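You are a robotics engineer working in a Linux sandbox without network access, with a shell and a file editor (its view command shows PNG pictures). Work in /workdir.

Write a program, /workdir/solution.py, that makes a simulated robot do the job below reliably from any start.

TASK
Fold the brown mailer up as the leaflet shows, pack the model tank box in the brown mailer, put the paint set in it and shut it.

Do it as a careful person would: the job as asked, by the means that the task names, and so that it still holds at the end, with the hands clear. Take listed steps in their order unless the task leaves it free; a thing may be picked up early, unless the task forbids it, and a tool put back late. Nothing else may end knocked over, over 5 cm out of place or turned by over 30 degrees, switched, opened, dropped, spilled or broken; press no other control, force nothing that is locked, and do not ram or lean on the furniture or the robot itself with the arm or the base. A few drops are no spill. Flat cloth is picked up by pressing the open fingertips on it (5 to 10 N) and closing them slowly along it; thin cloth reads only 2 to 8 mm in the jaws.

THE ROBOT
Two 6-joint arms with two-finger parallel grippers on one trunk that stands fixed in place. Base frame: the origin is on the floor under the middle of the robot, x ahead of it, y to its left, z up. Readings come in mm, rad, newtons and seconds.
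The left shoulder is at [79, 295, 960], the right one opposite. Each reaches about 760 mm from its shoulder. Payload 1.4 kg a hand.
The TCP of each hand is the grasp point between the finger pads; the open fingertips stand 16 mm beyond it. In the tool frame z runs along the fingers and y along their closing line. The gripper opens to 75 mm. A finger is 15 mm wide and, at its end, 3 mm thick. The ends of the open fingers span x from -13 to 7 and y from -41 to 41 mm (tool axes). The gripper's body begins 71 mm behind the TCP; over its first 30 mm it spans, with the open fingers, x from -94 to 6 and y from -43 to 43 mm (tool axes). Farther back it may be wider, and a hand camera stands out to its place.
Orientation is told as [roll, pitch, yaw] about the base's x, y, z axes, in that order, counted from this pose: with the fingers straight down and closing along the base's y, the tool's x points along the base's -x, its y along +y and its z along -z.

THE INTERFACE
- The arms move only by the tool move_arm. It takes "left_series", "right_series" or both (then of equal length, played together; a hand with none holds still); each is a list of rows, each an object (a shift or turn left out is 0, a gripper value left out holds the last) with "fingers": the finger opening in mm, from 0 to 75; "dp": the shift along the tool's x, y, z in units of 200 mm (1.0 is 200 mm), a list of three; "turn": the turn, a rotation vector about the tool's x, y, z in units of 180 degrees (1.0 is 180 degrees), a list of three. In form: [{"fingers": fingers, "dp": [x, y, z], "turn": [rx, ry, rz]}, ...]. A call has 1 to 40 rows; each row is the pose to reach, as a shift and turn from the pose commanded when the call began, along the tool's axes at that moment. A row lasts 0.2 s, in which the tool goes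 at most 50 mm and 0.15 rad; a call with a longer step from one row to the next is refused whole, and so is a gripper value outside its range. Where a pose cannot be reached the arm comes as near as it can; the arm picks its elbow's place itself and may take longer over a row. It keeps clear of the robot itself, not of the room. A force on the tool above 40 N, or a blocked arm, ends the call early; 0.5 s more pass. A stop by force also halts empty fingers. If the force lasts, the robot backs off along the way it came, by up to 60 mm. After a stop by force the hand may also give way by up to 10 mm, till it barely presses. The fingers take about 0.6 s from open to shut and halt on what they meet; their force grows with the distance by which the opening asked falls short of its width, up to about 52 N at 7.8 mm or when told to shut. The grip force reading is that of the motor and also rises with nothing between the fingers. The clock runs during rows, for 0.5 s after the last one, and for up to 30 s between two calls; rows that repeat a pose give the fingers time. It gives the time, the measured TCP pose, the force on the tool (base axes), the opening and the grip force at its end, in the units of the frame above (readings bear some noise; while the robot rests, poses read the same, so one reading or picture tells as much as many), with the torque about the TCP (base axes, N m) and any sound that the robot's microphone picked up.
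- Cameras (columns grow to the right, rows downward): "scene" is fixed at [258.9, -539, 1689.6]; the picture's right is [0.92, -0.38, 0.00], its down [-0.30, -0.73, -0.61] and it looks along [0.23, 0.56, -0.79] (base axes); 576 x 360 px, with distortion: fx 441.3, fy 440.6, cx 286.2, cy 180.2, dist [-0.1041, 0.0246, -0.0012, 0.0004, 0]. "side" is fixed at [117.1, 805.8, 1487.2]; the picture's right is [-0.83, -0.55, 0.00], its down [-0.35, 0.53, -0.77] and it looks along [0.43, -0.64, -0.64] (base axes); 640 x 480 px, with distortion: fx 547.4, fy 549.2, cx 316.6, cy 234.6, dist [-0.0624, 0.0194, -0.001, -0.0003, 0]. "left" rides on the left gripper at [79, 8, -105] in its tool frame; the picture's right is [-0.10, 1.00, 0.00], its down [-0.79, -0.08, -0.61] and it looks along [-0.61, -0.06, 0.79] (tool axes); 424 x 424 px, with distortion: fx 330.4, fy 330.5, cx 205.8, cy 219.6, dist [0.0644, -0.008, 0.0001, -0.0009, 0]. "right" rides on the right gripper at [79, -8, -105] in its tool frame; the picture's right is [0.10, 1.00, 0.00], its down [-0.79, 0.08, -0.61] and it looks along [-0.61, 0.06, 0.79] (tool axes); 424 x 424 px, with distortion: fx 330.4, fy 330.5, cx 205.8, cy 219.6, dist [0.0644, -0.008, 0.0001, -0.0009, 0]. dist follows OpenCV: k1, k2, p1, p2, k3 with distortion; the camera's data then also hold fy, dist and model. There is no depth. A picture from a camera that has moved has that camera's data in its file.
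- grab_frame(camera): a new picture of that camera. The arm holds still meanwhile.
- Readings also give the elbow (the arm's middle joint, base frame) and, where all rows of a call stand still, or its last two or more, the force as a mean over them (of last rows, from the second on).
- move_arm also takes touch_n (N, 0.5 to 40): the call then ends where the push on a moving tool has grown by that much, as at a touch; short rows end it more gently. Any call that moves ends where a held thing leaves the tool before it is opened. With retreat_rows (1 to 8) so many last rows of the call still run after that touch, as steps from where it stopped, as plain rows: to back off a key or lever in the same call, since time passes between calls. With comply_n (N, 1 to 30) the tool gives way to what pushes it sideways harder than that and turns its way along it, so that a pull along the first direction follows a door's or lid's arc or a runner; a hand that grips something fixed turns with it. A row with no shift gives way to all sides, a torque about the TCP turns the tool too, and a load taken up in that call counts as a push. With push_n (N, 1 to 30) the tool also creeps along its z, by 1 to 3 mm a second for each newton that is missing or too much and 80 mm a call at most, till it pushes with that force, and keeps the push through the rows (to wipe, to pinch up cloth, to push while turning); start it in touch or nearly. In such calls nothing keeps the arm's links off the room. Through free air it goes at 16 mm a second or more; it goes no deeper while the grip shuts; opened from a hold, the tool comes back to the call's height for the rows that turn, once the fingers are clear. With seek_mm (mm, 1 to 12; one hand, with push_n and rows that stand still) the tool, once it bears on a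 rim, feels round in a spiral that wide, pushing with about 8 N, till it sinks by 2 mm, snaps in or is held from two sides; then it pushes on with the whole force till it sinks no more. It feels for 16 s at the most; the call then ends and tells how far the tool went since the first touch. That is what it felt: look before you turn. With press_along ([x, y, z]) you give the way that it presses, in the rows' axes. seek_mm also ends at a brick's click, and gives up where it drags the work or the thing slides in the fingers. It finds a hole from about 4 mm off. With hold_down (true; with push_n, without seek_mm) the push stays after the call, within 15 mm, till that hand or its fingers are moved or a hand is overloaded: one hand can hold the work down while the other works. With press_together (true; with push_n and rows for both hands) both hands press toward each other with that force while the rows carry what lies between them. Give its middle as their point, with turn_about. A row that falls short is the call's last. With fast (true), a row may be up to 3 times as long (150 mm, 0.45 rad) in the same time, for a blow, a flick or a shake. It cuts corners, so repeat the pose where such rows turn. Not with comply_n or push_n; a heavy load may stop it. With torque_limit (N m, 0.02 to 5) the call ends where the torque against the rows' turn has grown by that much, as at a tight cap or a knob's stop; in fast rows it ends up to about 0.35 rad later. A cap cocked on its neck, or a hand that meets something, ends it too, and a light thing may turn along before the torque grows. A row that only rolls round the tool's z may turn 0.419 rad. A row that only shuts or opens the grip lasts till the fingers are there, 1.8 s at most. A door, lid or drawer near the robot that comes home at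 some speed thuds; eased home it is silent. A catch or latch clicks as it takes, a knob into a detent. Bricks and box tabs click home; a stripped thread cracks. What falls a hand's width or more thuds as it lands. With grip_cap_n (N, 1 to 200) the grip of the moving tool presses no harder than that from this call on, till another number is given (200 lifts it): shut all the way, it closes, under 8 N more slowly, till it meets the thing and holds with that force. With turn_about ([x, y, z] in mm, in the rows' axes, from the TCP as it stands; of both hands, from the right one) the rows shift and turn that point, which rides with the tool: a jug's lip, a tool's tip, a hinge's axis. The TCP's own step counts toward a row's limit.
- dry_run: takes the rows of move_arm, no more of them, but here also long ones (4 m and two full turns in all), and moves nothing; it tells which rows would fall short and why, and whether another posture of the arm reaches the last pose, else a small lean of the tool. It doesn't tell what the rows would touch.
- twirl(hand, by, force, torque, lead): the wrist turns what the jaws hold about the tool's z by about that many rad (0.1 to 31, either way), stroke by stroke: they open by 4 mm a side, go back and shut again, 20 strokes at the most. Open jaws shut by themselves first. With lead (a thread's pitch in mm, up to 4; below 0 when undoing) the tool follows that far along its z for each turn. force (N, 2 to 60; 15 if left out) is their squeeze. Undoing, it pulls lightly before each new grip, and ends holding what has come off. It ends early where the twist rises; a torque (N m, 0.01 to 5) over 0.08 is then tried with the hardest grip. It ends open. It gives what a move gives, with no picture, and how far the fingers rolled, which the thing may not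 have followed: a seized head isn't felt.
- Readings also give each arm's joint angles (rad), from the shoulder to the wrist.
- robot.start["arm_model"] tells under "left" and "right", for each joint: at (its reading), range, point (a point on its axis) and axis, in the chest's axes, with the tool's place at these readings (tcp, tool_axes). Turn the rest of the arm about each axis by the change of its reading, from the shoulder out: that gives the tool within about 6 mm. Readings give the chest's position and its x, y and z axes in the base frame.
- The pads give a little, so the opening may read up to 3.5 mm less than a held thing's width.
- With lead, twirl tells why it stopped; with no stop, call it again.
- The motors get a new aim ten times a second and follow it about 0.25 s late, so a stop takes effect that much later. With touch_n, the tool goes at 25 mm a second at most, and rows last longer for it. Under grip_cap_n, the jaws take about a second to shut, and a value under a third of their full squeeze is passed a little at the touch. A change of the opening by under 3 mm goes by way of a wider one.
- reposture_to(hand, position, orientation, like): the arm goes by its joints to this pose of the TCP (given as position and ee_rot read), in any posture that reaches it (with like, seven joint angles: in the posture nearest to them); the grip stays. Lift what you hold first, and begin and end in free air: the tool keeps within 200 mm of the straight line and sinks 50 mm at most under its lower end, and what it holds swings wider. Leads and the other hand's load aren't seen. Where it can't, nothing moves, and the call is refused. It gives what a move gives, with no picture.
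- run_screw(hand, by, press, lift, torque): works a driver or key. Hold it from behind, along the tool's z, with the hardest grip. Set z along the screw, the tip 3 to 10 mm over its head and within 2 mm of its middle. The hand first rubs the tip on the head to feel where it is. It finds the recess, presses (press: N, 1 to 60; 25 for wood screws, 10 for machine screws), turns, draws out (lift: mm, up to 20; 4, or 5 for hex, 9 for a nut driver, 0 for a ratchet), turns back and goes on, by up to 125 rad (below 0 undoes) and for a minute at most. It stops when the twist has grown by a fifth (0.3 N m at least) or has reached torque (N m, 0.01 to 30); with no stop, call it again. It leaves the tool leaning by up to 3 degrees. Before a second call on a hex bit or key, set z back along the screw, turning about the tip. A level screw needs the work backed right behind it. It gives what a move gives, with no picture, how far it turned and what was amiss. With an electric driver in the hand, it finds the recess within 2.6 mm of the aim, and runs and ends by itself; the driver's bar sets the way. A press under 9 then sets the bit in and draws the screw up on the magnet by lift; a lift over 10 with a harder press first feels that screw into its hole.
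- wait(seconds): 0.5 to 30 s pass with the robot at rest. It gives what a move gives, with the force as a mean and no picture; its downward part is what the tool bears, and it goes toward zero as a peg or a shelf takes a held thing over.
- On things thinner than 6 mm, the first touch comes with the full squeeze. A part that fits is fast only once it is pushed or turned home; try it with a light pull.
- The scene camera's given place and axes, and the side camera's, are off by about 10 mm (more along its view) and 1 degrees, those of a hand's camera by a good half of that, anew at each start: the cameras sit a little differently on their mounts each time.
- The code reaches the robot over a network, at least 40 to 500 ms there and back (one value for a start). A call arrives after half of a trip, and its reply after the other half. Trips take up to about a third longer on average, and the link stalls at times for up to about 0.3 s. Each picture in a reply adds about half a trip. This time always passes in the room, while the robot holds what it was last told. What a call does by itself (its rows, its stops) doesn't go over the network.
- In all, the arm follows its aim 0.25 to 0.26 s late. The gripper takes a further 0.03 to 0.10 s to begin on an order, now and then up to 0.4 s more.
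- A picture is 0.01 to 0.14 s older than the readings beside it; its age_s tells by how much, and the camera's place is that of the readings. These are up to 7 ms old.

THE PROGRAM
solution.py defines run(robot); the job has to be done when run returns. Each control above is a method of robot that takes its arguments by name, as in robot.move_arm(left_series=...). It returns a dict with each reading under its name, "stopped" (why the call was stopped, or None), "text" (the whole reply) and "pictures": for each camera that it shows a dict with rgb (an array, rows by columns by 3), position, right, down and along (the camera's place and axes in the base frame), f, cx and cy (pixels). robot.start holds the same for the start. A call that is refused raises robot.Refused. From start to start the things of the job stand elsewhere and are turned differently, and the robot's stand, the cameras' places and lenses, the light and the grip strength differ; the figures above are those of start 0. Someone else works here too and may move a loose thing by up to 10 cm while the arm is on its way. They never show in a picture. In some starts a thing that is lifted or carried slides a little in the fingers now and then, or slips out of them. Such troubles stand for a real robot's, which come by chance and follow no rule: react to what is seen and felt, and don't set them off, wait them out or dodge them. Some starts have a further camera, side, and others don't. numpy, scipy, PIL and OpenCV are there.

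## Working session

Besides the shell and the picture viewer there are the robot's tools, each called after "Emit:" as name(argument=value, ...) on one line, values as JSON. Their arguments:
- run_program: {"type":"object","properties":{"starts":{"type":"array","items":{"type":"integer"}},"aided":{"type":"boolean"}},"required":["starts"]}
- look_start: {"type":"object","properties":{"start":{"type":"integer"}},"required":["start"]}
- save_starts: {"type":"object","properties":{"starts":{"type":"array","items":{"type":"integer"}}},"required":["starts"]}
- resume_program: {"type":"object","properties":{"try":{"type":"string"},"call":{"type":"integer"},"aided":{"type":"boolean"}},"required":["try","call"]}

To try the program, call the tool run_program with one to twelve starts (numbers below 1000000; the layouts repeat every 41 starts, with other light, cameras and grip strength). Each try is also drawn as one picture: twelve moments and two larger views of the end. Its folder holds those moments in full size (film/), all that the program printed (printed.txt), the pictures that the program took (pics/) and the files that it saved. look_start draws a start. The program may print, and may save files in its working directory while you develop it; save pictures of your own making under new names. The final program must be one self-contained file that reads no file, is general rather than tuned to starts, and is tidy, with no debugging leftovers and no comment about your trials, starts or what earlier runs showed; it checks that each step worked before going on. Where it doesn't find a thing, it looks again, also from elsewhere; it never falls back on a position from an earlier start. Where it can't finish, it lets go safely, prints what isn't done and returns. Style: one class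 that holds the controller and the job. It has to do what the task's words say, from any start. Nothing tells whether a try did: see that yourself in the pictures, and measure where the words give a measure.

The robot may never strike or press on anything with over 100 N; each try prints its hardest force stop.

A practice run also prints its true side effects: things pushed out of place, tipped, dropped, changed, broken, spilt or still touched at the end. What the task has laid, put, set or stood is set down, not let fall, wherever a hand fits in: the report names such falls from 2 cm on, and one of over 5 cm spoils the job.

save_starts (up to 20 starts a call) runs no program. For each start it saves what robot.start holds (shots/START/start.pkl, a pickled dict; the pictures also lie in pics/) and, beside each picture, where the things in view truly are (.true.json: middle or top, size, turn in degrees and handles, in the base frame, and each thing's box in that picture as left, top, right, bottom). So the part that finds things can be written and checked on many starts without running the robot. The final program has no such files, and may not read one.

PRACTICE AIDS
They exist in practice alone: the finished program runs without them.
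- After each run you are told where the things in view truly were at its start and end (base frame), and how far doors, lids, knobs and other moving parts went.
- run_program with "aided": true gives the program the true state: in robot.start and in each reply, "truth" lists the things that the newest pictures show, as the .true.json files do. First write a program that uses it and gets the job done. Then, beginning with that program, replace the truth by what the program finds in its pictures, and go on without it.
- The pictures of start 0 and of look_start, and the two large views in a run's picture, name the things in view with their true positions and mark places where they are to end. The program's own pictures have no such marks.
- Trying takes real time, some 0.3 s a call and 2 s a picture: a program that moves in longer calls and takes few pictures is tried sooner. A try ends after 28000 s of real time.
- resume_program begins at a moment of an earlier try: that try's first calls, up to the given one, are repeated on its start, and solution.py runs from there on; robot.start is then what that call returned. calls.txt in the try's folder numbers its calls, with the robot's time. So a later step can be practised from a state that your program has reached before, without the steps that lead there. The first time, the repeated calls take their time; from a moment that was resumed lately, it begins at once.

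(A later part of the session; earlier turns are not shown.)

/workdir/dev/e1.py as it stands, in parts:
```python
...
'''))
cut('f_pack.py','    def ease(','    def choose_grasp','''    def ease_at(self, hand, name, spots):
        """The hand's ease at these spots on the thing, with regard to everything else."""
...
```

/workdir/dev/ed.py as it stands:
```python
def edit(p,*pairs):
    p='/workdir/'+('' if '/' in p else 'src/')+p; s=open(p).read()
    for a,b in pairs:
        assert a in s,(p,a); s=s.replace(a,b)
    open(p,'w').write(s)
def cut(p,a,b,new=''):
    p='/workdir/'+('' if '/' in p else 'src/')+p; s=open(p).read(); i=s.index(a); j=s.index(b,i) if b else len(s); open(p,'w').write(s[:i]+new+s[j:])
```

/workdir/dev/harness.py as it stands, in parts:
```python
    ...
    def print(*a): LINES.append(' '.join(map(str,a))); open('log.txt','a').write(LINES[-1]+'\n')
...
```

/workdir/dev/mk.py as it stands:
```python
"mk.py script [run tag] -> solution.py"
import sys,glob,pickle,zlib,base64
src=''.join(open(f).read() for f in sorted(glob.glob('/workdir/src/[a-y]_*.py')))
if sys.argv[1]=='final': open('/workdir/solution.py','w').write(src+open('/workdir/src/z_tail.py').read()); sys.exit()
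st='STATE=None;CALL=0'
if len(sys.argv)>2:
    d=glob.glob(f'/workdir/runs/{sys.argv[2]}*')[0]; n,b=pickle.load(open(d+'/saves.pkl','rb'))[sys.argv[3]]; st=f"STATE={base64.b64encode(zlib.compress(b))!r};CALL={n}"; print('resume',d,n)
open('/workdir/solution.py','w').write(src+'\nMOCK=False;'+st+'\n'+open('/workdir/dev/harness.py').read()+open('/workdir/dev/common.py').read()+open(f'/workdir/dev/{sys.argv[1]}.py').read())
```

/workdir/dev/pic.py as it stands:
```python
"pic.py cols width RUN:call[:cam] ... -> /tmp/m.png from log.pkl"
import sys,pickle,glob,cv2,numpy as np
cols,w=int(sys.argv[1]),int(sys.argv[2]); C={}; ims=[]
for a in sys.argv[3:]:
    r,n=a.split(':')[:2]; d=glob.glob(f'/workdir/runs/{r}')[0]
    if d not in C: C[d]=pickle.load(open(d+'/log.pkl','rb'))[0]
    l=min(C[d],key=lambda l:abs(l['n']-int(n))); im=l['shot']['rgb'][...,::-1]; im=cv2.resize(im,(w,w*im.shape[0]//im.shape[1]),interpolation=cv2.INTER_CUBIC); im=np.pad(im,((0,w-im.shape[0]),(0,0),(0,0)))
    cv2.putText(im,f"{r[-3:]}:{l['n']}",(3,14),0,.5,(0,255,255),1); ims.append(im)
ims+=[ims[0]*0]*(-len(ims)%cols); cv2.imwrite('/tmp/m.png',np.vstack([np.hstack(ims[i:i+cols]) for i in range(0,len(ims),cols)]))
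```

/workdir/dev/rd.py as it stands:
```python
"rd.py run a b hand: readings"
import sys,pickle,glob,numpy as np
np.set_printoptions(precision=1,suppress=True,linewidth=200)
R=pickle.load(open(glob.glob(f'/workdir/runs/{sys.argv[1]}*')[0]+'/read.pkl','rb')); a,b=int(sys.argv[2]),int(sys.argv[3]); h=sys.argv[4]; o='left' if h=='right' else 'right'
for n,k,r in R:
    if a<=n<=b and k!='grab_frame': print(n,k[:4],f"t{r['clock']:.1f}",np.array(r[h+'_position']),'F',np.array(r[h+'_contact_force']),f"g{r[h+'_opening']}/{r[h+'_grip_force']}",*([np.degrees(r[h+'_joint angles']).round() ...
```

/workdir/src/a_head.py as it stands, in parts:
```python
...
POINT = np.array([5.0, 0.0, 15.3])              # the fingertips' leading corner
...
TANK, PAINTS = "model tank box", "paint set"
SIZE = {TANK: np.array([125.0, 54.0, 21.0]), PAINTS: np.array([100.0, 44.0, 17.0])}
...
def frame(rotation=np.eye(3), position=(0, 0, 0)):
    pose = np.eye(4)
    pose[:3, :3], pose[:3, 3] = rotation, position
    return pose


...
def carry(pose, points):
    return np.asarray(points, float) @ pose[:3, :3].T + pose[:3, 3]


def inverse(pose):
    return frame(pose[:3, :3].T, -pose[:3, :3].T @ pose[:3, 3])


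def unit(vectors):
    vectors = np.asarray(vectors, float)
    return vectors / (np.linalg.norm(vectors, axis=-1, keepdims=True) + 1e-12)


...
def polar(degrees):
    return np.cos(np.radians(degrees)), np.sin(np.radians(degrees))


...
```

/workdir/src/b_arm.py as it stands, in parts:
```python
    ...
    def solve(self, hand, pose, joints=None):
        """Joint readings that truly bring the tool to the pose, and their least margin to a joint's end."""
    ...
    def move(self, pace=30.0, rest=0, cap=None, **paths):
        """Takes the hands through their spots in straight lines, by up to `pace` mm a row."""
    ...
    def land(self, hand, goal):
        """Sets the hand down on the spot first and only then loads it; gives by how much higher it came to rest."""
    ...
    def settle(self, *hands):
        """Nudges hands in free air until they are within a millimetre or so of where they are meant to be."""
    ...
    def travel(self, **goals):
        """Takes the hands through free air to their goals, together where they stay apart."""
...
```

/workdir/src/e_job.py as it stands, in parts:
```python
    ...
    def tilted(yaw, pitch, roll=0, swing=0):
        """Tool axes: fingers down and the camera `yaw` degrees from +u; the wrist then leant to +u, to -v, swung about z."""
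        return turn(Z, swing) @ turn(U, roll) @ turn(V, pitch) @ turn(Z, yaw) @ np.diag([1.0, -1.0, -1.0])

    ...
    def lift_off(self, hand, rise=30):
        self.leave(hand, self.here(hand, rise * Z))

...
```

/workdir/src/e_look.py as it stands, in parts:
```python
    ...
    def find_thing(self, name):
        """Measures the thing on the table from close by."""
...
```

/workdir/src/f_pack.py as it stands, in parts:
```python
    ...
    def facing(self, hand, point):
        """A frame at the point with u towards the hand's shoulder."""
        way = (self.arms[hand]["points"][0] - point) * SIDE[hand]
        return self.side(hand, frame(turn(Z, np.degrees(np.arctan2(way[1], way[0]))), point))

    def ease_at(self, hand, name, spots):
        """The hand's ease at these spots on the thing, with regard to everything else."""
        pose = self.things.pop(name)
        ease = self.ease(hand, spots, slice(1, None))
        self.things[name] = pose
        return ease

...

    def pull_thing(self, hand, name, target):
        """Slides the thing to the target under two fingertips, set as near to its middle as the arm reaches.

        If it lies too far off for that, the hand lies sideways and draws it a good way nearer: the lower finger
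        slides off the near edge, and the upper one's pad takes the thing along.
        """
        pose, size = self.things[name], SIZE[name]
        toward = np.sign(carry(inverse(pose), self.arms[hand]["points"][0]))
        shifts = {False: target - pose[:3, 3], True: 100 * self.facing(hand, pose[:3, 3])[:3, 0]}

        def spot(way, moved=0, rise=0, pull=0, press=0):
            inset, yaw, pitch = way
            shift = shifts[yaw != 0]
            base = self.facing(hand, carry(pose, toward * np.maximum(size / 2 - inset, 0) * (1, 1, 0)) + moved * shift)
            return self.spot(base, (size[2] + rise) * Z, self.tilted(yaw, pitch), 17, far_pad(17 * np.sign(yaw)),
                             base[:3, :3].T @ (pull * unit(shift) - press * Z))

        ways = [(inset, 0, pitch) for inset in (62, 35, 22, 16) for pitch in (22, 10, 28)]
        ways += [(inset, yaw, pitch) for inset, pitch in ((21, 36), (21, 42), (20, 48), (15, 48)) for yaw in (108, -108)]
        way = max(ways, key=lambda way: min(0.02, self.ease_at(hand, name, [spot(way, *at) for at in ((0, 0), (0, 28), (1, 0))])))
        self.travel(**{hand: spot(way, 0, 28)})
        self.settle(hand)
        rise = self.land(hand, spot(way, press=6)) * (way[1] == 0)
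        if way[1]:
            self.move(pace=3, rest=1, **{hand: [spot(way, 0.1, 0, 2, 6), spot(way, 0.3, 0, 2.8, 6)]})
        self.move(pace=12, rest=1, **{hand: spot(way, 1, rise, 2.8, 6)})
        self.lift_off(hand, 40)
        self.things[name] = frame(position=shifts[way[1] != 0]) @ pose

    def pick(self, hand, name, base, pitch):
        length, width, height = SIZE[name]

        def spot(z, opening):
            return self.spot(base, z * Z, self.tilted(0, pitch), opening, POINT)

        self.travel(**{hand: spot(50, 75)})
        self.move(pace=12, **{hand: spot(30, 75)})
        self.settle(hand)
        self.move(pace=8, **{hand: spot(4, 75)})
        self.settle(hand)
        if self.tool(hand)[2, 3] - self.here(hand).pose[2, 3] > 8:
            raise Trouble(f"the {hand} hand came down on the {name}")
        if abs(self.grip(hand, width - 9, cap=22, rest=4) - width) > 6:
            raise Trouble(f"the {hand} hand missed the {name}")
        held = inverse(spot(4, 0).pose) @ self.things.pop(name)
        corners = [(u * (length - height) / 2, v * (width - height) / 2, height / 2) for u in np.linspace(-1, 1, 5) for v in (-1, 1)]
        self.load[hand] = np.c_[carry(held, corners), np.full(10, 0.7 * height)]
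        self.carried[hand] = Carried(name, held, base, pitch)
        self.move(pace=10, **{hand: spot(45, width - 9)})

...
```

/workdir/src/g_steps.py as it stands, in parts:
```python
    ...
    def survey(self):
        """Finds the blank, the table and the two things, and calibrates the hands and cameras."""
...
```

View /tmp/m.png

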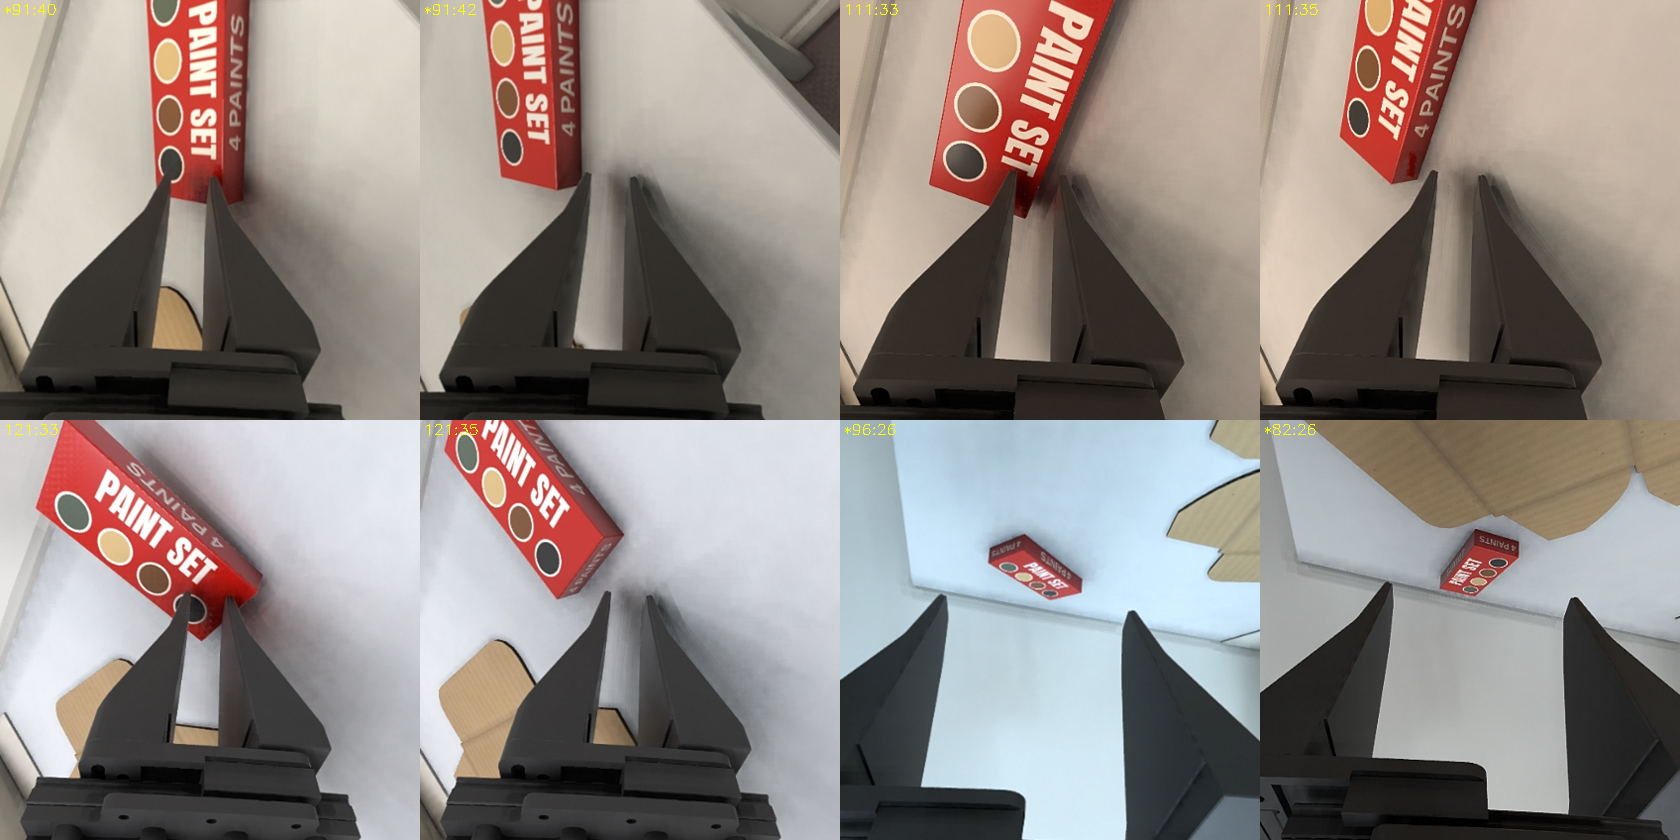

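View /workdir/runs/070_start82/film.png

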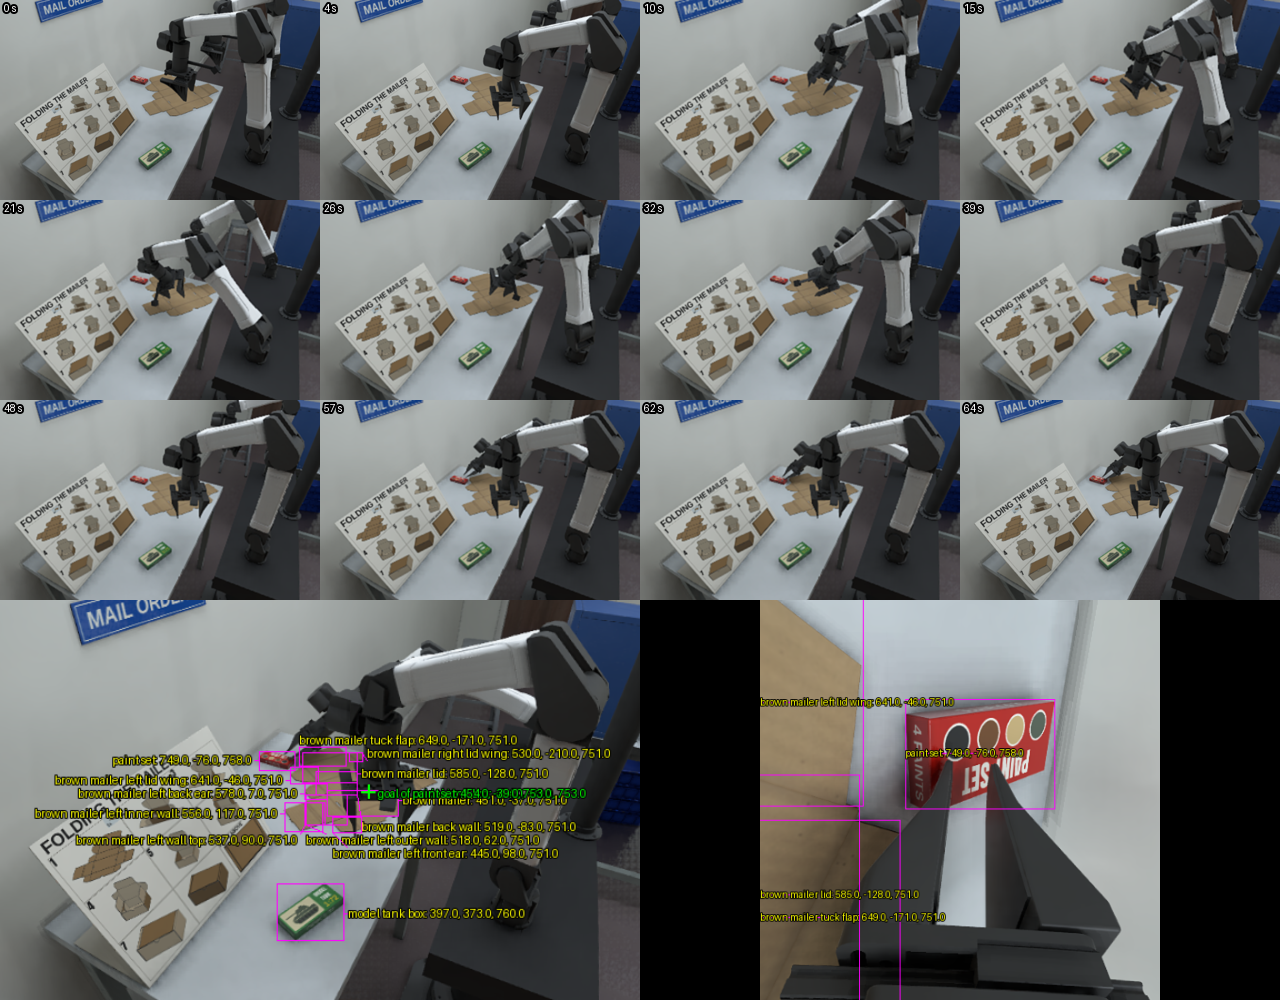

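```bash
cd /workdir/dev; cat > /tmp/e.py <<'E'
import sys; sys.path.insert(0,'/workdir/dev')
from ed import *
cut('f_pack.py','    def pull_thing','    def pick','''    def pull_thing(self, hand, name, target):
        """Slides the thing to the target under two fingertips, set as near to its middle as the arm reaches."""
        pose, size = self.things[name], SIZE[name]
        toward = np.sign(carry(inverse(pose), self.arms[hand]["points"][0]))
        shift = target - pose[:3, 3]

        def spot(way, moved=0, rise=0, push=(0, 0, 0)):
            inset, pitch = way
            base = self.facing(hand, carry(pose, toward * np.maximum(size / 2 - inset, 0) * (1, 1, 0)) + moved * shift)
            return self.spot(base, (size[2] + rise) * Z, self.tilted(0, pitch), 14, POINT, base[:3, :3].T @ push)

        eases = {(inset, pitch): min(0.02, self.ease_at(hand, name, [spot((inset, pitch), *at) for at in ((0, 0), (0, 16), (1, 0))]))
                 for inset in (62, 35, 22, 16) for pitch in (22, 10, 28)}
        way = max(eases, key=eases.get)
        if self.solve(hand, spot(way).pose)[1] < 0.1 and pose[0, 3] > 550:
            return self.rake_thing(hand, name)
        self.travel(**{hand: spot(way, 0, 16)})
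        self.settle(hand)
        rise = self.land(hand, spot(way, push=-5 * Z))
        self.move(pace=12, rest=1, **{hand: spot(way, 1, rise, 2.4 * unit(shift) - 5 * Z)})
        self.lift_off(hand)
        self.things[name] = frame(pose[:3, :3], target)

    def rake_thing(self, hand, name):
        """Draws a far thing nearer with the hand on its side: one fingertip feels for the near face, the other presses on top."""
        pose, size = self.things[name], SIZE[name]
        toward = carry(inverse(pose), self.arms[hand]["points"][0])[:2]
        face = np.abs(toward).argmax()
        base = self.facing(hand, carry(pose, np.r_[np.sign(toward) * (size[:2] / 2 - 20 * (np.arange(2) != face)), 0]))
        out = base[:3, :3].T @ pose[:3, face] * np.sign(toward[face])
        way = 1 if out[1] > 0 else -1

        def spot(pitch, off, z, wider=0, drawn=0, pull=0, press=0):
            gap = (size[2] - 2.5) / (0.95 * polar(pitch)[1]) - 3
            return self.spot(base, off * out + (drawn, 0, z), self.tilted(108 * way, pitch), gap + wider, (2, way * gap / 2, 15.3),
                             (pull, 0, -press))

        pitch = max((36, 40, 44, 48, 52), key=lambda pitch: min(0, self.ease_at(hand, name, [spot(pitch, -4, 8)])))
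        self.travel(**{hand: spot(pitch, 16, 30, 6)})
        self.move(pace=8, **{hand: spot(pitch, 14, 9, 6)})
        self.settle(hand)
        self.move(pace=4, rest=1, **{hand: spot(pitch, -4, 9, 6)})
        self.move(pace=4, rest=1, **{hand: [spot(pitch, -4, 9), spot(pitch, -4, 2), spot(pitch, -4, 2, press=3)]})
        self.move(pace=6, **{hand: [spot(pitch, -4, 2, 0, 15, 1.2, 3), spot(pitch, -4, 2, 0, 110, 1.2, 3)]})
        self.lift_off(hand, 40)
        self.things[name] = frame(position=100 * base[:3, 0]) @ pose

''')
E
python /tmp/e.py; cd ..; cat > dev/t2.py <<'E'
WATCH.update(rake_thing=(1,None),pull_thing=(1,None))
def script(d):
    d.survey()
    try:
        d.find_thing(PAINTS); p=d.things[PAINTS][:3,3]
        d.pull_thing('right',PAINTS,p-(100,20,0)); d.find_thing(PAINTS)
    except Trouble as e: print('T',e)
E
python dev/mk.py t2;  python dev/all.py 0 9 14 29 39; grep -h rake /tmp/mock{0,29}.txt
```

```text
0 (451,-37,-124) e280 pulls1 rake_thing r room-2
9 (456,76,-101) e330 pulls1 rake_thing r room-2
14 (458,8,-67) e330 pulls1 rake_thing r room-2
29 (502,38,67) e330 pulls1 rake_thing r room-2
39 (486,66,-101) e280 pulls1 rake_thing r room-2
rake_thing:1367 r n17 J7:14 room21   fing  
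rake_thing:1368 r n3 J7:14 room6   fing  
rake_thing:1370 r n6 J4:11 room-1   fing  
rake_thing:1371 r n5 J4:11 room-2   fing  
rake_thing:1372 r n19 J7:14 room-2   fing lid:-3,tuck:1,lw:1 
rake_thing:1373 r n5 J7:15    fing lid:-3 
rake_thing:1367 r n17 J7:13 room21   fing  
rake_thing:1368 r n3 J7:13 room6   fing  
rake_thing:1370 r n6 J7:13 room-2   fing  
rake_thing:1371 r n5 J7:13 room-2   fing  
rake_thing:1372 r n19 J7:13 room-2   fing  
rake_thing:1373 r n5 J7:14    fing  
```

Emit:
run_program(starts=[91,96,111,121,82], aided=true)

```text
start 91: the program ran to its end; ended at 57 s after 41 calls; force stops 0; side effects: none; picture: runs/071_start91/film.png
truly, at the start (base frame, mm): brown mailer middle [456.0, 76.0, 751.0], turned -101.0 degrees; model tank box middle [555.0, 393.0, 760.0], turned -166.0 degrees; brown mailer inside top [460.0, 75.0, 753.0], turned -101.0 degrees; paint set middle [767.0, -129.0, 758.0], turned 140.0 degrees; brown mailer left front ear middle [397.0, 196.0, 751.0], turned to -0.0 degrees (shut 90.0, open 0.0); brown mailer right inner wall middle [422.0, -107.0, 751.0], turned to -0.0 degrees (shut 90.0, open 0.0); brown mailer left inner wall middle [491.0, 258.0, 751.0], turned to -0.0 degrees (shut 90.0, open 0.0); brown mailer left wall top middle [485.0, 226.0, 751.0], turned to -0.0 degrees (shut 90.0, open 0.0); brown mailer right wall top middle [428.0, -75.0, 751.0], turned to -0.0 degrees (shut 90.0, open 0.0); brown mailer left outer wall middle [478.0, 193.0, 751.0], turned to -0.0 degrees (shut 90.0, open 0.0)
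truly, at the end (base frame, mm): brown mailer middle [456.0, 76.0, 751.0], turned -101.0 degrees; model tank box middle [555.0, 393.0, 760.0], turned -166.0 degrees; brown mailer inside top [460.0, 75.0, 753.0], turned -101.0 degrees; paint set middle [668.0, -154.0, 758.0], turned 144.0 degrees; brown mailer right lid wing middle [598.0, -52.0, 751.0], turned to 0.0 degrees (shut 90.0, open 0.0); brown mailer right back ear middle [516.0, -45.0, 751.0], turned to 0.0 degrees (shut 90.0, open 0.0); brown mailer right inner wall middle [422.0, -107.0, 751.0], turned to -0.0 degrees (shut 90.0, open 0.0); brown mailer right wall top middle [428.0, -75.0, 751.0], turned to -0.0 degrees (shut 90.0, open 0.0); brown mailer right outer wall middle [435.0, -41.0, 751.0], turned to -0.0 degrees (shut 90.0, open 0.0); brown mailer left front ear middle [397.0, 196.0, 751.0], turned to -0.0 degrees (shut 90.0, open 0.0); brown mailer left inner wall middle [491.0, 258.0, 751.0], turned to -0.0 degrees (shut 90.0, open 0.0); brown mailer left wall top middle [485.0, 226.0, 751.0], turned to -0.0 degrees (shut 90.0, open 0.0); brown mailer lid middle [616.0, 46.0, 751.0], turned to -0.0 degrees (shut 90.0, open 0.0); brown mailer left outer wall middle [478.0, 193.0, 751.0], turned to -0.0 degrees (shut 90.0, open 0.0); brown mailer back wall middle [537.0, 61.0, 751.0], turned to -0.0 degrees (shut 90.0, open 0.0); brown mailer tuck flap middle [691.0, 32.0, 751.0], turned to -0.0 degrees (shut 90.0, open 0.0)
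truly, parts that move: brown mailer left front ear turns from 90 (shut) to 0 (open) degrees: -0 at the start, -0 to -0 on the way, -0 at the end; brown mailer right inner wall turns from 90 (shut) to 0 (open) degrees: -0 at the start, -0 to -0 on the way, -0 at the end; brown mailer left inner wall turns from 90 (shut) to 0 (open) degrees: -0 at the start, -0 to -0 on the way, -0 at the end; brown mailer left wall top turns from 90 (shut) to 0 (open) degrees: -0 at the start, -0 to -0 on the way, -0 at the end; brown mailer right wall top turns from 90 (shut) to 0 (open) degrees: -0 at the start, -0 to -0 on the way, -0 at the end; brown mailer left outer wall turns from 90 (shut) to 0 (open) degrees: -0 at the start, -0 to -0 on the way, -0 at the end; brown mailer front wall turns from 90 (shut) to 0 (open) degrees: 0 at the start, 0 to 0 on the way, 0 at the end; brown mailer left back ear turns from 90 (shut) to 0 (open) degrees: 0 at the start, 0 to 0 on the way, 0 at the end
[41] find_thing r paint r0.4 at [ 650. -151.] e[-3. -0.  0.] 0 tilt0 troubles 0

start 96: the program ran to its end; ended at 62 s after 43 calls; force stops 0; side effects: none; picture: runs/071_start96/film.png
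truly, at the start (base frame, mm): brown mailer middle [458.0, 8.0, 751.0], turned -67.0 degrees; model tank box middle [633.0, 314.0, 760.0], turned -71.0 degrees; brown mailer inside top [462.0, 9.0, 753.0], turned -67.0 degrees; paint set middle [773.0, -122.0, 758.0], turned 55.0 degrees; brown mailer left inner wall middle [387.0, 179.0, 751.0], turned to -0.0 degrees (shut 90.0, open 0.0); brown mailer left wall top middle [399.0, 149.0, 751.0], turned to -0.0 degrees (shut 90.0, open 0.0); brown mailer right front ear middle [425.0, -122.0, 751.0], turned to -0.0 degrees (shut 90.0, open 0.0)
truly, at the end (base frame, mm): brown mailer middle [458.0, 8.0, 751.0], turned -67.0 degrees; model tank box middle [633.0, 314.0, 760.0], turned -71.0 degrees; brown mailer inside top [462.0, 9.0, 753.0], turned -67.0 degrees; paint set middle [675.0, -138.0, 758.0], turned 54.0 degrees; brown mailer right inner wall middle [529.0, -164.0, 751.0], turned to -0.0 degrees (shut 90.0, open 0.0); brown mailer right wall top middle [517.0, -133.0, 751.0], turned to -0.0 degrees (shut 90.0, open 0.0); brown mailer right outer wall middle [504.0, -102.0, 751.0], turned to -0.0 degrees (shut 90.0, open 0.0); brown mailer right back ear middle [574.0, -61.0, 751.0], turned to 0.0 degrees (shut 90.0, open 0.0); brown mailer right front ear middle [425.0, -122.0, 751.0], turned to -0.0 degrees (shut 90.0, open 0.0); brown mailer right lid wing middle [646.0, -22.0, 751.0], turned to 0.0 degrees (shut 90.0, open 0.0); brown mailer back wall middle [534.0, 39.0, 751.0], turned to -0.0 degrees (shut 90.0, open 0.0); brown mailer left inner wall middle [387.0, 179.0, 751.0], turned to -0.0 degrees (shut 90.0, open 0.0); brown mailer front wall middle [383.0, -24.0, 751.0], turned to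 0.0 degrees (shut 90.0, open 0.0); brown mailer left wall top middle [399.0, 149.0, 751.0], turned to -0.0 degrees (shut 90.0, open 0.0); brown mailer lid middle [608.0, 70.0, 751.0], turned to -0.0 degrees (shut 90.0, open 0.0); brown mailer left outer wall middle [412.0, 118.0, 751.0], turned to -0.0 degrees (shut 90.0, open 0.0)
truly, parts that move: brown mailer left inner wall turns from 90 (shut) to 0 (open) degrees: -0 at the start, -0 to -0 on the way, -0 at the end; brown mailer left wall top turns from 90 (shut) to 0 (open) degrees: -0 at the start, -0 to -0 on the way, -0 at the end; brown mailer right front ear turns from 90 (shut) to 0 (open) degrees: -0 at the start, -0 to -0 on the way, -0 at the end; brown mailer left outer wall turns from 90 (shut) to 0 (open) degrees: -0 at the start, -0 to -0 on the way, -0 at the end; brown mailer left front ear turns from 90 (shut) to 0 (open) degrees: -0 at the start, -0 to -0 on the way, -0 at the end; brown mailer left back ear turns from 90 (shut) to 0 (open) degrees: 0 at the start, 0 to 0 on the way, 0 at the end; brown mailer right inner wall turns from 90 (shut) to 0 (open) degrees: -0 at the start, -0 to -0 on the way, -0 at the end; brown mailer right wall top turns from 90 (shut) to 0 (open) degrees: -0 at the start, -0 to -0 on the way, -0 at the end
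[43] find_thing r paint r0.3 at [ 676. -159.] e[ -4. -11.   0.] -2 tilt0 troubles 0

start 111: the program ran to its end; ended at 63 s after 41 calls; force stops 0; side effects: none; picture: runs/071_start111/film.png
truly, at the start (base frame, mm): brown mailer middle [502.0, 38.0, 751.0], turned 67.0 degrees; model tank box middle [522.0, 400.0, 760.0], turned 42.0 degrees; brown mailer inside top [499.0, 40.0, 753.0], turned 67.0 degrees; paint set middle [778.0, -221.0, 758.0], turned 106.0 degrees; brown mailer right lid wing middle [391.0, 193.0, 751.0], turned to 0.0 degrees (shut 90.0, open 0.0); brown mailer tuck flap middle [282.0, 130.0, 751.0], turned to -0.0 degrees (shut 90.0, open 0.0); brown mailer lid middle [352.0, 101.0, 751.0], turned to -0.0 degrees (shut 90.0, open 0.0); brown mailer right back ear middle [470.0, 168.0, 751.0], turned to 0.0 degrees (shut 90.0, open 0.0); brown mailer back wall middle [427.0, 70.0, 751.0], turned to -0.0 degrees (shut 90.0, open 0.0); brown mailer left lid wing middle [314.0, 9.0, 751.0], turned to 0.0 degrees (shut 90.0, open 0.0); brown mailer right outer wall middle [548.0, 148.0, 751.0], turned to -0.0 degrees (shut 90.0, open 0.0); brown mailer right wall top middle [561.0, 179.0, 751.0], turned to -0.0 degrees (shut 90.0, open 0.0); brown mailer left back ear middle [387.0, -30.0, 751.0], turned to 0.0 degrees (shut 90.0, open 0.0); brown mailer right inner wall middle [574.0, 210.0, 751.0], turned to -0.0 degrees (shut 90.0, open 0.0); brown mailer right front ear middle [618.0, 106.0, 751.0], turned to -0.0 degrees (shut 90.0, open 0.0); brown mailer left outer wall middle [457.0, -72.0, 751.0], turned to -0.0 degrees (shut 90.0, open 0.0)
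truly, at the end (base frame, mm): brown mailer middle [502.0, 38.0, 751.0], turned 67.0 degrees; model tank box middle [522.0, 400.0, 760.0], turned 42.0 degrees; brown mailer inside top [499.0, 40.0, 753.0], turned 67.0 degrees; paint set middle [693.0, -223.0, 758.0], turned 131.0 degrees; brown mailer left front ear middle [535.0, -92.0, 751.0], turned to -0.0 degrees (shut 90.0, open 0.0); brown mailer left inner wall middle [431.0, -133.0, 751.0], turned to -0.0 degrees (shut 90.0, open 0.0); brown mailer left wall top middle [444.0, -103.0, 751.0], turned to -0.0 degrees (shut 90.0, open 0.0); brown mailer right lid wing middle [391.0, 193.0, 751.0], turned to 0.0 degrees (shut 90.0, open 0.0); brown mailer left outer wall middle [457.0, -72.0, 751.0], turned to -0.0 degrees (shut 90.0, open 0.0); brown mailer tuck flap middle [282.0, 130.0, 751.0], turned to -0.0 degrees (shut 90.0, open 0.0); brown mailer lid middle [352.0, 101.0, 751.0], turned to -0.0 degrees (shut 90.0, open 0.0); brown mailer right back ear middle [470.0, 168.0, 751.0], turned to 0.0 degrees (shut 90.0, open 0.0); brown mailer front wall middle [578.0, 7.0, 751.0], turned to 0.0 degrees (shut 90.0, open 0.0); brown mailer left back ear middle [387.0, -30.0, 751.0], turned to 0.0 degrees (shut 90.0, open 0.0); brown mailer back wall middle [427.0, 70.0, 751.0], turned to -0.0 degrees (shut 90.0, open 0.0); brown mailer right wall top middle [561.0, 179.0, 751.0], turned to -0.0 degrees (shut 90.0, open 0.0)
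truly, parts that move: brown mailer right lid wing turns from 90 (shut) to 0 (open) degrees: 0 at the start, 0 to 0 on the way, 0 at the end; brown mailer tuck flap turns from 90 (shut) to 0 (open) degrees: -0 at the start, -0 to -0 on the way, -0 at the end; brown mailer lid turns from 90 (shut) to 0 (open) degrees: -0 at the start, -0 to -0 on the way, -0 at the end; brown mailer right back ear turns from 90 (shut) to 0 (open) degrees: 0 at the start, 0 to 0 on the way, 0 at the end; brown mailer back wall turns from 90 (shut) to 0 (open) degrees: -0 at the start, -0 to -0 on the way, -0 at the end; brown mailer left lid wing turns from 90 (shut) to 0 (open) degrees: 0 at the start, 0 to 0 on the way, 0 at the end; brown mailer right outer wall turns from 90 (shut) to 0 (open) degrees: -0 at the start, -0 to -0 on the way, -0 at the end; brown mailer right wall top turns from 90 (shut) to 0 (open) degrees: -0 at the start, -0 to -0 on the way, -0 at the end
[41] find_thing r paint r0.5 at [ 681. -228.] e[-2. -5.  0.] -1 tilt0 troubles 0

start 121: the program ran to its end; ended at 64 s after 45 calls; force stops 0; side effects: none; picture: runs/071_start121/film.png
truly, at the start (base frame, mm): brown mailer middle [486.0, 66.0, 751.0], turned -101.0 degrees; model tank box middle [392.0, 362.0, 760.0], turned 78.0 degrees; brown mailer inside top [490.0, 65.0, 753.0], turned -101.0 degrees; paint set middle [750.0, -150.0, 758.0], turned 178.0 degrees; brown mailer right inner wall middle [452.0, -117.0, 751.0], turned to -0.0 degrees (shut 90.0, open 0.0); brown mailer left front ear middle [427.0, 187.0, 751.0], turned to -0.0 degrees (shut 90.0, open 0.0); brown mailer left inner wall middle [520.0, 249.0, 751.0], turned to -0.0 degrees (shut 90.0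, open 0.0); brown mailer right wall top middle [458.0, -84.0, 751.0], turned to -0.0 degrees (shut 90.0, open 0.0); brown mailer left wall top middle [514.0, 216.0, 751.0], turned to -0.0 degrees (shut 90.0, open 0.0)
truly, at the end (base frame, mm): brown mailer middle [486.0, 66.0, 751.0], turned -101.0 degrees; model tank box middle [392.0, 362.0, 760.0], turned 78.0 degrees; brown mailer inside top [490.0, 65.0, 753.0], turned -101.0 degrees; paint set middle [573.0, -219.0, 758.0], turned -174.0 degrees; brown mailer right inner wall middle [452.0, -117.0, 751.0], turned to -0.0 degrees (shut 90.0, open 0.0); brown mailer right wall top middle [458.0, -84.0, 751.0], turned to -0.0 degrees (shut 90.0, open 0.0); brown mailer right back ear middle [546.0, -54.0, 751.0], turned to 0.0 degrees (shut 90.0, open 0.0); brown mailer right outer wall middle [464.0, -51.0, 751.0], turned to -0.0 degrees (shut 90.0, open 0.0); brown mailer right lid wing middle [628.0, -61.0, 751.0], turned to 0.0 degrees (shut 90.0, open 0.0); brown mailer left front ear middle [427.0, 187.0, 751.0], turned to -0.0 degrees (shut 90.0, open 0.0); brown mailer right front ear middle [387.0, -25.0, 751.0], turned to -0.0 degrees (shut 90.0, open 0.0); brown mailer left inner wall middle [520.0, 249.0, 751.0], turned to -0.0 degrees (shut 90.0, open 0.0); brown mailer left wall top middle [514.0, 216.0, 751.0], turned to -0.0 degrees (shut 90.0, open 0.0); brown mailer left outer wall middle [508.0, 183.0, 751.0], turned to -0.0 degrees (shut 90.0, open 0.0); brown mailer front wall middle [406.0, 81.0, 751.0], turned to 0.0 degrees (shut 90.0, open 0.0); brown mailer back wall middle [567.0, 51.0, 751.0], turned to -0.0 degrees (shut 90.0, open 0.0)
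truly, parts that move: brown mailer right inner wall turns from 90 (shut) to 0 (open) degrees: -0 at the start, -0 to -0 on the way, -0 at the end; brown mailer left front ear turns from 90 (shut) to 0 (open) degrees: -0 at the start, -0 to -0 on the way, -0 at the end; brown mailer left inner wall turns from 90 (shut) to 0 (open) degrees: -0 at the start, -0 to -0 on the way, -0 at the end; brown mailer right wall top turns from 90 (shut) to 0 (open) degrees: -0 at the start, -0 to -0 on the way, -0 at the end; brown mailer left wall top turns from 90 (shut) to 0 (open) degrees: -0 at the start, -0 to -0 on the way, -0 at the end; brown mailer left outer wall turns from 90 (shut) to 0 (open) degrees: -0 at the start, -0 to -0 on the way, -0 at the end; brown mailer front wall turns from 90 (shut) to 0 (open) degrees: 0 at the start, 0 to 0 on the way, 0 at the end; brown mailer right front ear turns from 90 (shut) to 0 (open) degrees: -0 at the start, -0 to -0 on the way, -0 at the end
[45] find_thing r paint r0.5 at [ 559. -224.] e[-2. -3.  0.] 0 tilt0 troubles 0

start 82: the program ran to its end; ended at 74 s after 43 calls; force stops 0; side effects: none; picture: runs/071_start82/film.png
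truly, at the start (base frame, mm): brown mailer middle [451.0, -37.0, 751.0], turned -124.0 degrees; model tank box middle [397.0, 373.0, 760.0], turned -110.0 degrees; brown mailer inside top [454.0, -39.0, 753.0], turned -124.0 degrees; paint set middle [744.0, -78.0, 758.0], turned 180.0 degrees; brown mailer right front ear middle [324.0, -80.0, 751.0], turned to -0.0 degrees (shut 90.0, open 0.0); brown mailer right wall top middle [365.0, -163.0, 751.0], turned to -0.0 degrees (shut 90.0, open 0.0); brown mailer right inner wall middle [347.0, -190.0, 751.0], turned to -0.0 degrees (shut 90.0, open 0.0); brown mailer right outer wall middle [384.0, -135.0, 751.0], turned to -0.0 degrees (shut 90.0, open 0.0); brown mailer left front ear middle [445.0, 98.0, 751.0], turned to -0.0 degrees (shut 90.0, open 0.0); brown mailer right back ear middle [457.0, -171.0, 751.0], turned to 0.0 degrees (shut 90.0, open 0.0); brown mailer front wall middle [384.0, 9.0, 751.0], turned to 0.0 degrees (shut 90.0, open 0.0); brown mailer left outer wall middle [518.0, 62.0, 751.0], turned to -0.0 degrees (shut 90.0, open 0.0); brown mailer left wall top middle [537.0, 90.0, 751.0], turned to -0.0 degrees (shut 90.0, open 0.0); brown mailer back wall middle [519.0, -83.0, 751.0], turned to -0.0 degrees (shut 90.0, open 0.0); brown mailer left inner wall middle [556.0, 117.0, 751.0], turned to -0.0 degrees (shut 90.0, open 0.0); brown mailer right lid wing middle [530.0, -210.0, 751.0], turned to 0.0 degrees (shut 90.0, open 0.0)
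truly, at the end (base frame, mm): brown mailer middle [386.0, -36.0, 752.0], turned -133.0 degrees; model tank box middle [397.0, 373.0, 760.0], turned -110.0 degrees; brown mailer inside top [389.0, -39.0, 753.0], turned -133.0 degrees; paint set middle [650.0, -117.0, 758.0], turned 173.0 degrees; brown mailer lid middle [505.0, -146.0, 752.0], turned to -0.0 degrees (shut 90.0, open 0.0); brown mailer tuck flap middle [561.0, -199.0, 751.0], turned to 0.0 degrees (shut 90.0, open 0.0); brown mailer left lid wing middle [573.0, -74.0, 752.0], turned to 0.0 degrees (shut 90.0, open 0.0); brown mailer back wall middle [446.0, -92.0, 752.0], turned to -0.0 degrees (shut 90.0, open 0.0); brown mailer right lid wing middle [438.0, -219.0, 752.0], turned to 0.0 degrees (shut 90.0, open 0.0); brown mailer left back ear middle [518.0, -12.0, 752.0], turned to 0.0 degrees (shut 90.0, open 0.0); brown mailer right back ear middle [372.0, -170.0, 752.0], turned to 0.0 degrees (shut 90.0, open 0.0); brown mailer left outer wall middle [467.0, 51.0, 752.0], turned to 0.0 degrees (shut 90.0, open 0.0); brown mailer left wall top middle [490.0, 76.0, 752.0], turned to -0.0 degrees (shut 90.0, open 0.0); brown mailer right outer wall middle [305.0, -123.0, 752.0], turned to 0.0 degrees (shut 90.0, open 0.0); brown mailer left inner wall middle [513.0, 100.0, 752.0], turned to -0.0 degrees (shut 90.0, open 0.0); brown mailer left front ear middle [400.0, 98.0, 752.0], turned to 0.0 degrees (shut 90.0, open 0.0)
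truly, parts that move: brown mailer right front ear turns from 90 (shut) to 0 (open) degrees: -0 at the start, -0 to -0 on the way, -0 at the end; brown mailer right wall top turns from 90 (shut) to 0 (open) degrees: -0 at the start, -0 to -0 on the way, -0 at the end; brown mailer right inner wall turns from 90 (shut) to 0 (open) degrees: -0 at the start, -0 to -0 on the way, -0 at the end; brown mailer right outer wall turns from 90 (shut) to 0 (open) degrees: -0 at the start, -0 to -0 on the way, 0 at the end; brown mailer left front ear turns from 90 (shut) to 0 (open) degrees: -0 at the start, -0 to -0 on the way, 0 at the end; brown mailer right back ear turns from 90 (shut) to 0 (open) degrees: 0 at the start, 0 to 0 on the way, 0 at the end; brown mailer front wall turns from 90 (shut) to 0 (open) degrees: 0 at the start, 0 to 0 on the way, 0 at the end; brown mailer left outer wall turns from 90 (shut) to 0 (open) degrees: -0 at the start, -0 to -0 on the way, 0 at the end
[43] find_thing r paint r0.7 at [655. -97.] e[ 4. 10.  0.] 1 tilt0 troubles 0
```

```bash
cd /workdir; for s in 91 96 111 121 82; do echo == $s; grep -A30 "find_thing r" runs/071_start$s/log.txt | cut -c1-170; done
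```

```text
== 91
[23] find_thing r paint r0.5 at [ 744. -125.] e[-8.  1.  0.] 2 tilt0
  pull paint [ 644. -145.]
[26 t40] rake_thin:1368.1 r(156,295,16) m(-0,-0,1) F(2,-1,0) g29.3/0 x=456 y=76 yaw=-101
[28 t42] rake_thin:1370.1 r(140,305,17) m(-0,1,2) F(4,-6,2) g29.3/0 
[30 t44] rake_thin:1371.1 r(140,306,17) m(-0,1,2) F(1,-3,1) g23.3/0 
[32 t45] rake_thin:1371.2 r(140,306,10) m(-0,1,2) F(3,-4,2) g23.3/0 
[34 t46] rake_thin:1371.3 r(139,307,7) m(-1,2,-1) F(-2,4,4) g23.5/1 
[36 t47] rake_thin:1372.1 r(146,292,8) m(-1,2,-1) F(-4,7,1) g23.5/1 
[38 t51] rake_thin:1372.2 r(187,208,9) m(-1,3,1) F(-2,4,2) g23.5/2 
[41] find_thing r paint r0.4 at [ 650. -151.] e[-3. -0.  0.] 0 tilt0
[41 t57] end x=456 y=76 yaw=-101
== 96
[23] find_thing r paint r0.4 at [ 773. -142.] e[ -6. -10.   0.] -1 tilt0
  pull paint [ 673. -162.]
[26 t41] rake_thin:1368.1 r(271,187,15) m(-0,-2,0) F(-0,-10,2) g25.3/0 x=458 y=8 yaw=-67
[30 t45] rake_thin:1370.1 r(264,205,17) m(2,-0,2) F(-0,-6,1) g25.3/0 
[32 t46] rake_thin:1371.1 r(263,204,15) m(1,-1,0) F(0,-2,1) g19.6/0 
[34 t48] rake_thin:1371.2 r(262,204,10) m(0,-1,3) F(-0,-7,1) g19.6/0 
[36 t49] rake_thin:1371.3 r(261,204,7) m(-1,-1,-1) F(-0,-0,5) g19.7/1 
[38 t51] rake_thin:1372.1 r(259,191,8) m(0,0,0) F(1,5,2) g19.7/2 
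[40 t55] rake_thin:1372.2 r(241,99,10) m(0,2,3) F(0,3,2) g19.7/2 
[43] find_thing r paint r0.3 at [ 676. -159.] e[ -4. -11.   0.] -2 tilt0
[43 t62] end x=458 y=8 yaw=-67
== 111
[23] find_thing r paint r0.4 at [ 764. -227.] e[-4. -6.  0.] -1 tilt0
  pull paint [ 664. -247.]
[26 t44] rake_thin:1368.1 r(-128,-310,15) m(0,1,0) F(-3,4,2) g26.6/0 x=502 y=38 yaw=67
[28 t46] rake_thin:1370.1 r(-117,-325,17) m(0,0,2) F(-4,5,2) g26.6/0 
[30 t48] rake_thin:1371.1 r(-117,-325,17) m(-0,0,2) F(-4,5,2) g20.8/0 
[32 t49] rake_thin:1371.2 r(-115,-327,15) m(2,-2,7) F(-2,1,1) g20.8/0 
[34 t51] rake_thin:1371.3 r(-117,-325,8) m(0,-0,0) F(1,-1,4) g21.0/1 
[36 t52] rake_thin:1372.1 r(-124,-313,8) m(1,-1,0) F(4,-5,1) g21.2/2 
[38 t57] rake_thin:1372.2 r(-173,-234,11) m(1,-4,3) F(1,-4,2) g21.2/1 
[41] find_thing r paint r0.5 at [ 681. -228.] e[-2. -5.  0.] -1 tilt0
[41 t63] end x=502 y=38 yaw=67
== 121
[23] find_thing r paint r0.4 at [ 735. -152.] e[-4.  1.  0.] 0 tilt0
  pull paint [ 635. -172.]
[26 t42] rake_thin:1368.1 r(177,241,14) m(-0,-2,-1) F(1,-4,1) g29.4/0 x=486 y=66 yaw=-101
[30 t46] rake_thin:1370.1 r(174,261,16) m(-1,0,1) F(1,-6,1) g29.2/0 
[32 t47] rake_thin:1371.1 r(174,261,16) m(-1,0,1) F(0,-5,0) g23.6/0 
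[34 t49] rake_thin:1371.2 r(173,264,13) m(-2,3,5) F(1,-4,2) g23.6/0 
[36 t50] rake_thin:1371.3 r(173,264,12) m(-1,3,4) F(-1,1,5) g23.2/0 
[38 t52] rake_thin:1372.1 r(178,250,12) m(-3,3,4) F(-1,1,4) g23.0/0 
[40 t56] rake_thin:1372.2 r(216,166,15) m(-3,6,7) F(-2,4,3) g22.8/0 
[43] find_thing r paint r3.6 at [ 564. -220.] e[2. 1. 0.] -1 tilt0
[45] find_thing r paint r0.5 at [ 559. -224.] e[-2. -3.  0.] 0 tilt0
[45 t64] end x=486 y=66 yaw=-101
== 82
[23] find_thing r paint r1.0 at [744. -54.] e[-0. 14.  0.] 2 tilt0
  pull paint [644. -74.]
[26 t48] rake_thin:1368.1 r(-99,216,14) m(2,-1,-1) F(4,-4,2) g26.8/0 x=451 y=-37 yaw=-124
[30 t53] rake_thin:1370.1 r(-109,231,14) m(2,-2,-1) F(3,-4,1) g26.8/0 
[32 t55] rake_thin:1371.1 r(-110,231,14) m(1,-1,-0) F(3,-3,1) g20.9/0 
[34 t56] rake_thin:1371.2 r(-111,231,11) m(-1,-1,3) F(1,-2,2) g20.9/0 
[36 t58] rake_thin:1371.3 r(-111,231,9) m(0,-1,2) F(2,-2,5) g21.0/1 
[38 t61] rake_thin:1372.1 r(-102,224,10) m(-3,0,2) F(-8,7,1) g21.2/2 
[40 t65] rake_thin:1372.2 r(-24,170,12) m(-2,3,4) F(-4,3,2) g21.2/1 x=387 yaw=-133
[43] find_thing r paint r0.7 at [655. -97.] e[ 4. 10.  0.] 1 tilt0
[43 t73] end x=386 y=-36 yaw=-133
```

```bash
cd /workdir; python dev/pic.py 4 420 071*121:30 071*121:34 071*121:36 071*121:40 071*91:28 071*91:38 071*111:38 071*96:40; python dev/rd.py 071_start121 36 44 right
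```

```text
37 move t51.6 [ 690.3 -158.2  788.5] F [1.  0.4 3.7] g23.0/0.1 | o [315.  301.3 944.5] 
39 move t55.8 [ 599.4 -179.   788.2] F [4.3 1.4 3.1] g22.8/0.0 | o [315.1 301.3 944.6] 
41 move t57.8 [ 592.6 -180.5  818.9] F [-2.5  0.7 -1.8] g23.5/0.1 | o [315.1 301.3 944.7] 
42 move t61.9 [ 540.2 -193.7  883. ] F [-2.1 -0.3 -0.7] g75.1/0.1 | o [315.2 301.4 944.8] 
44 move t63.8 [ 500.2 -229.1  882. ] F [ 3.1  0.8 -1.6] g75.1/0.0 | o [315.1 301.3 945.2] 
```

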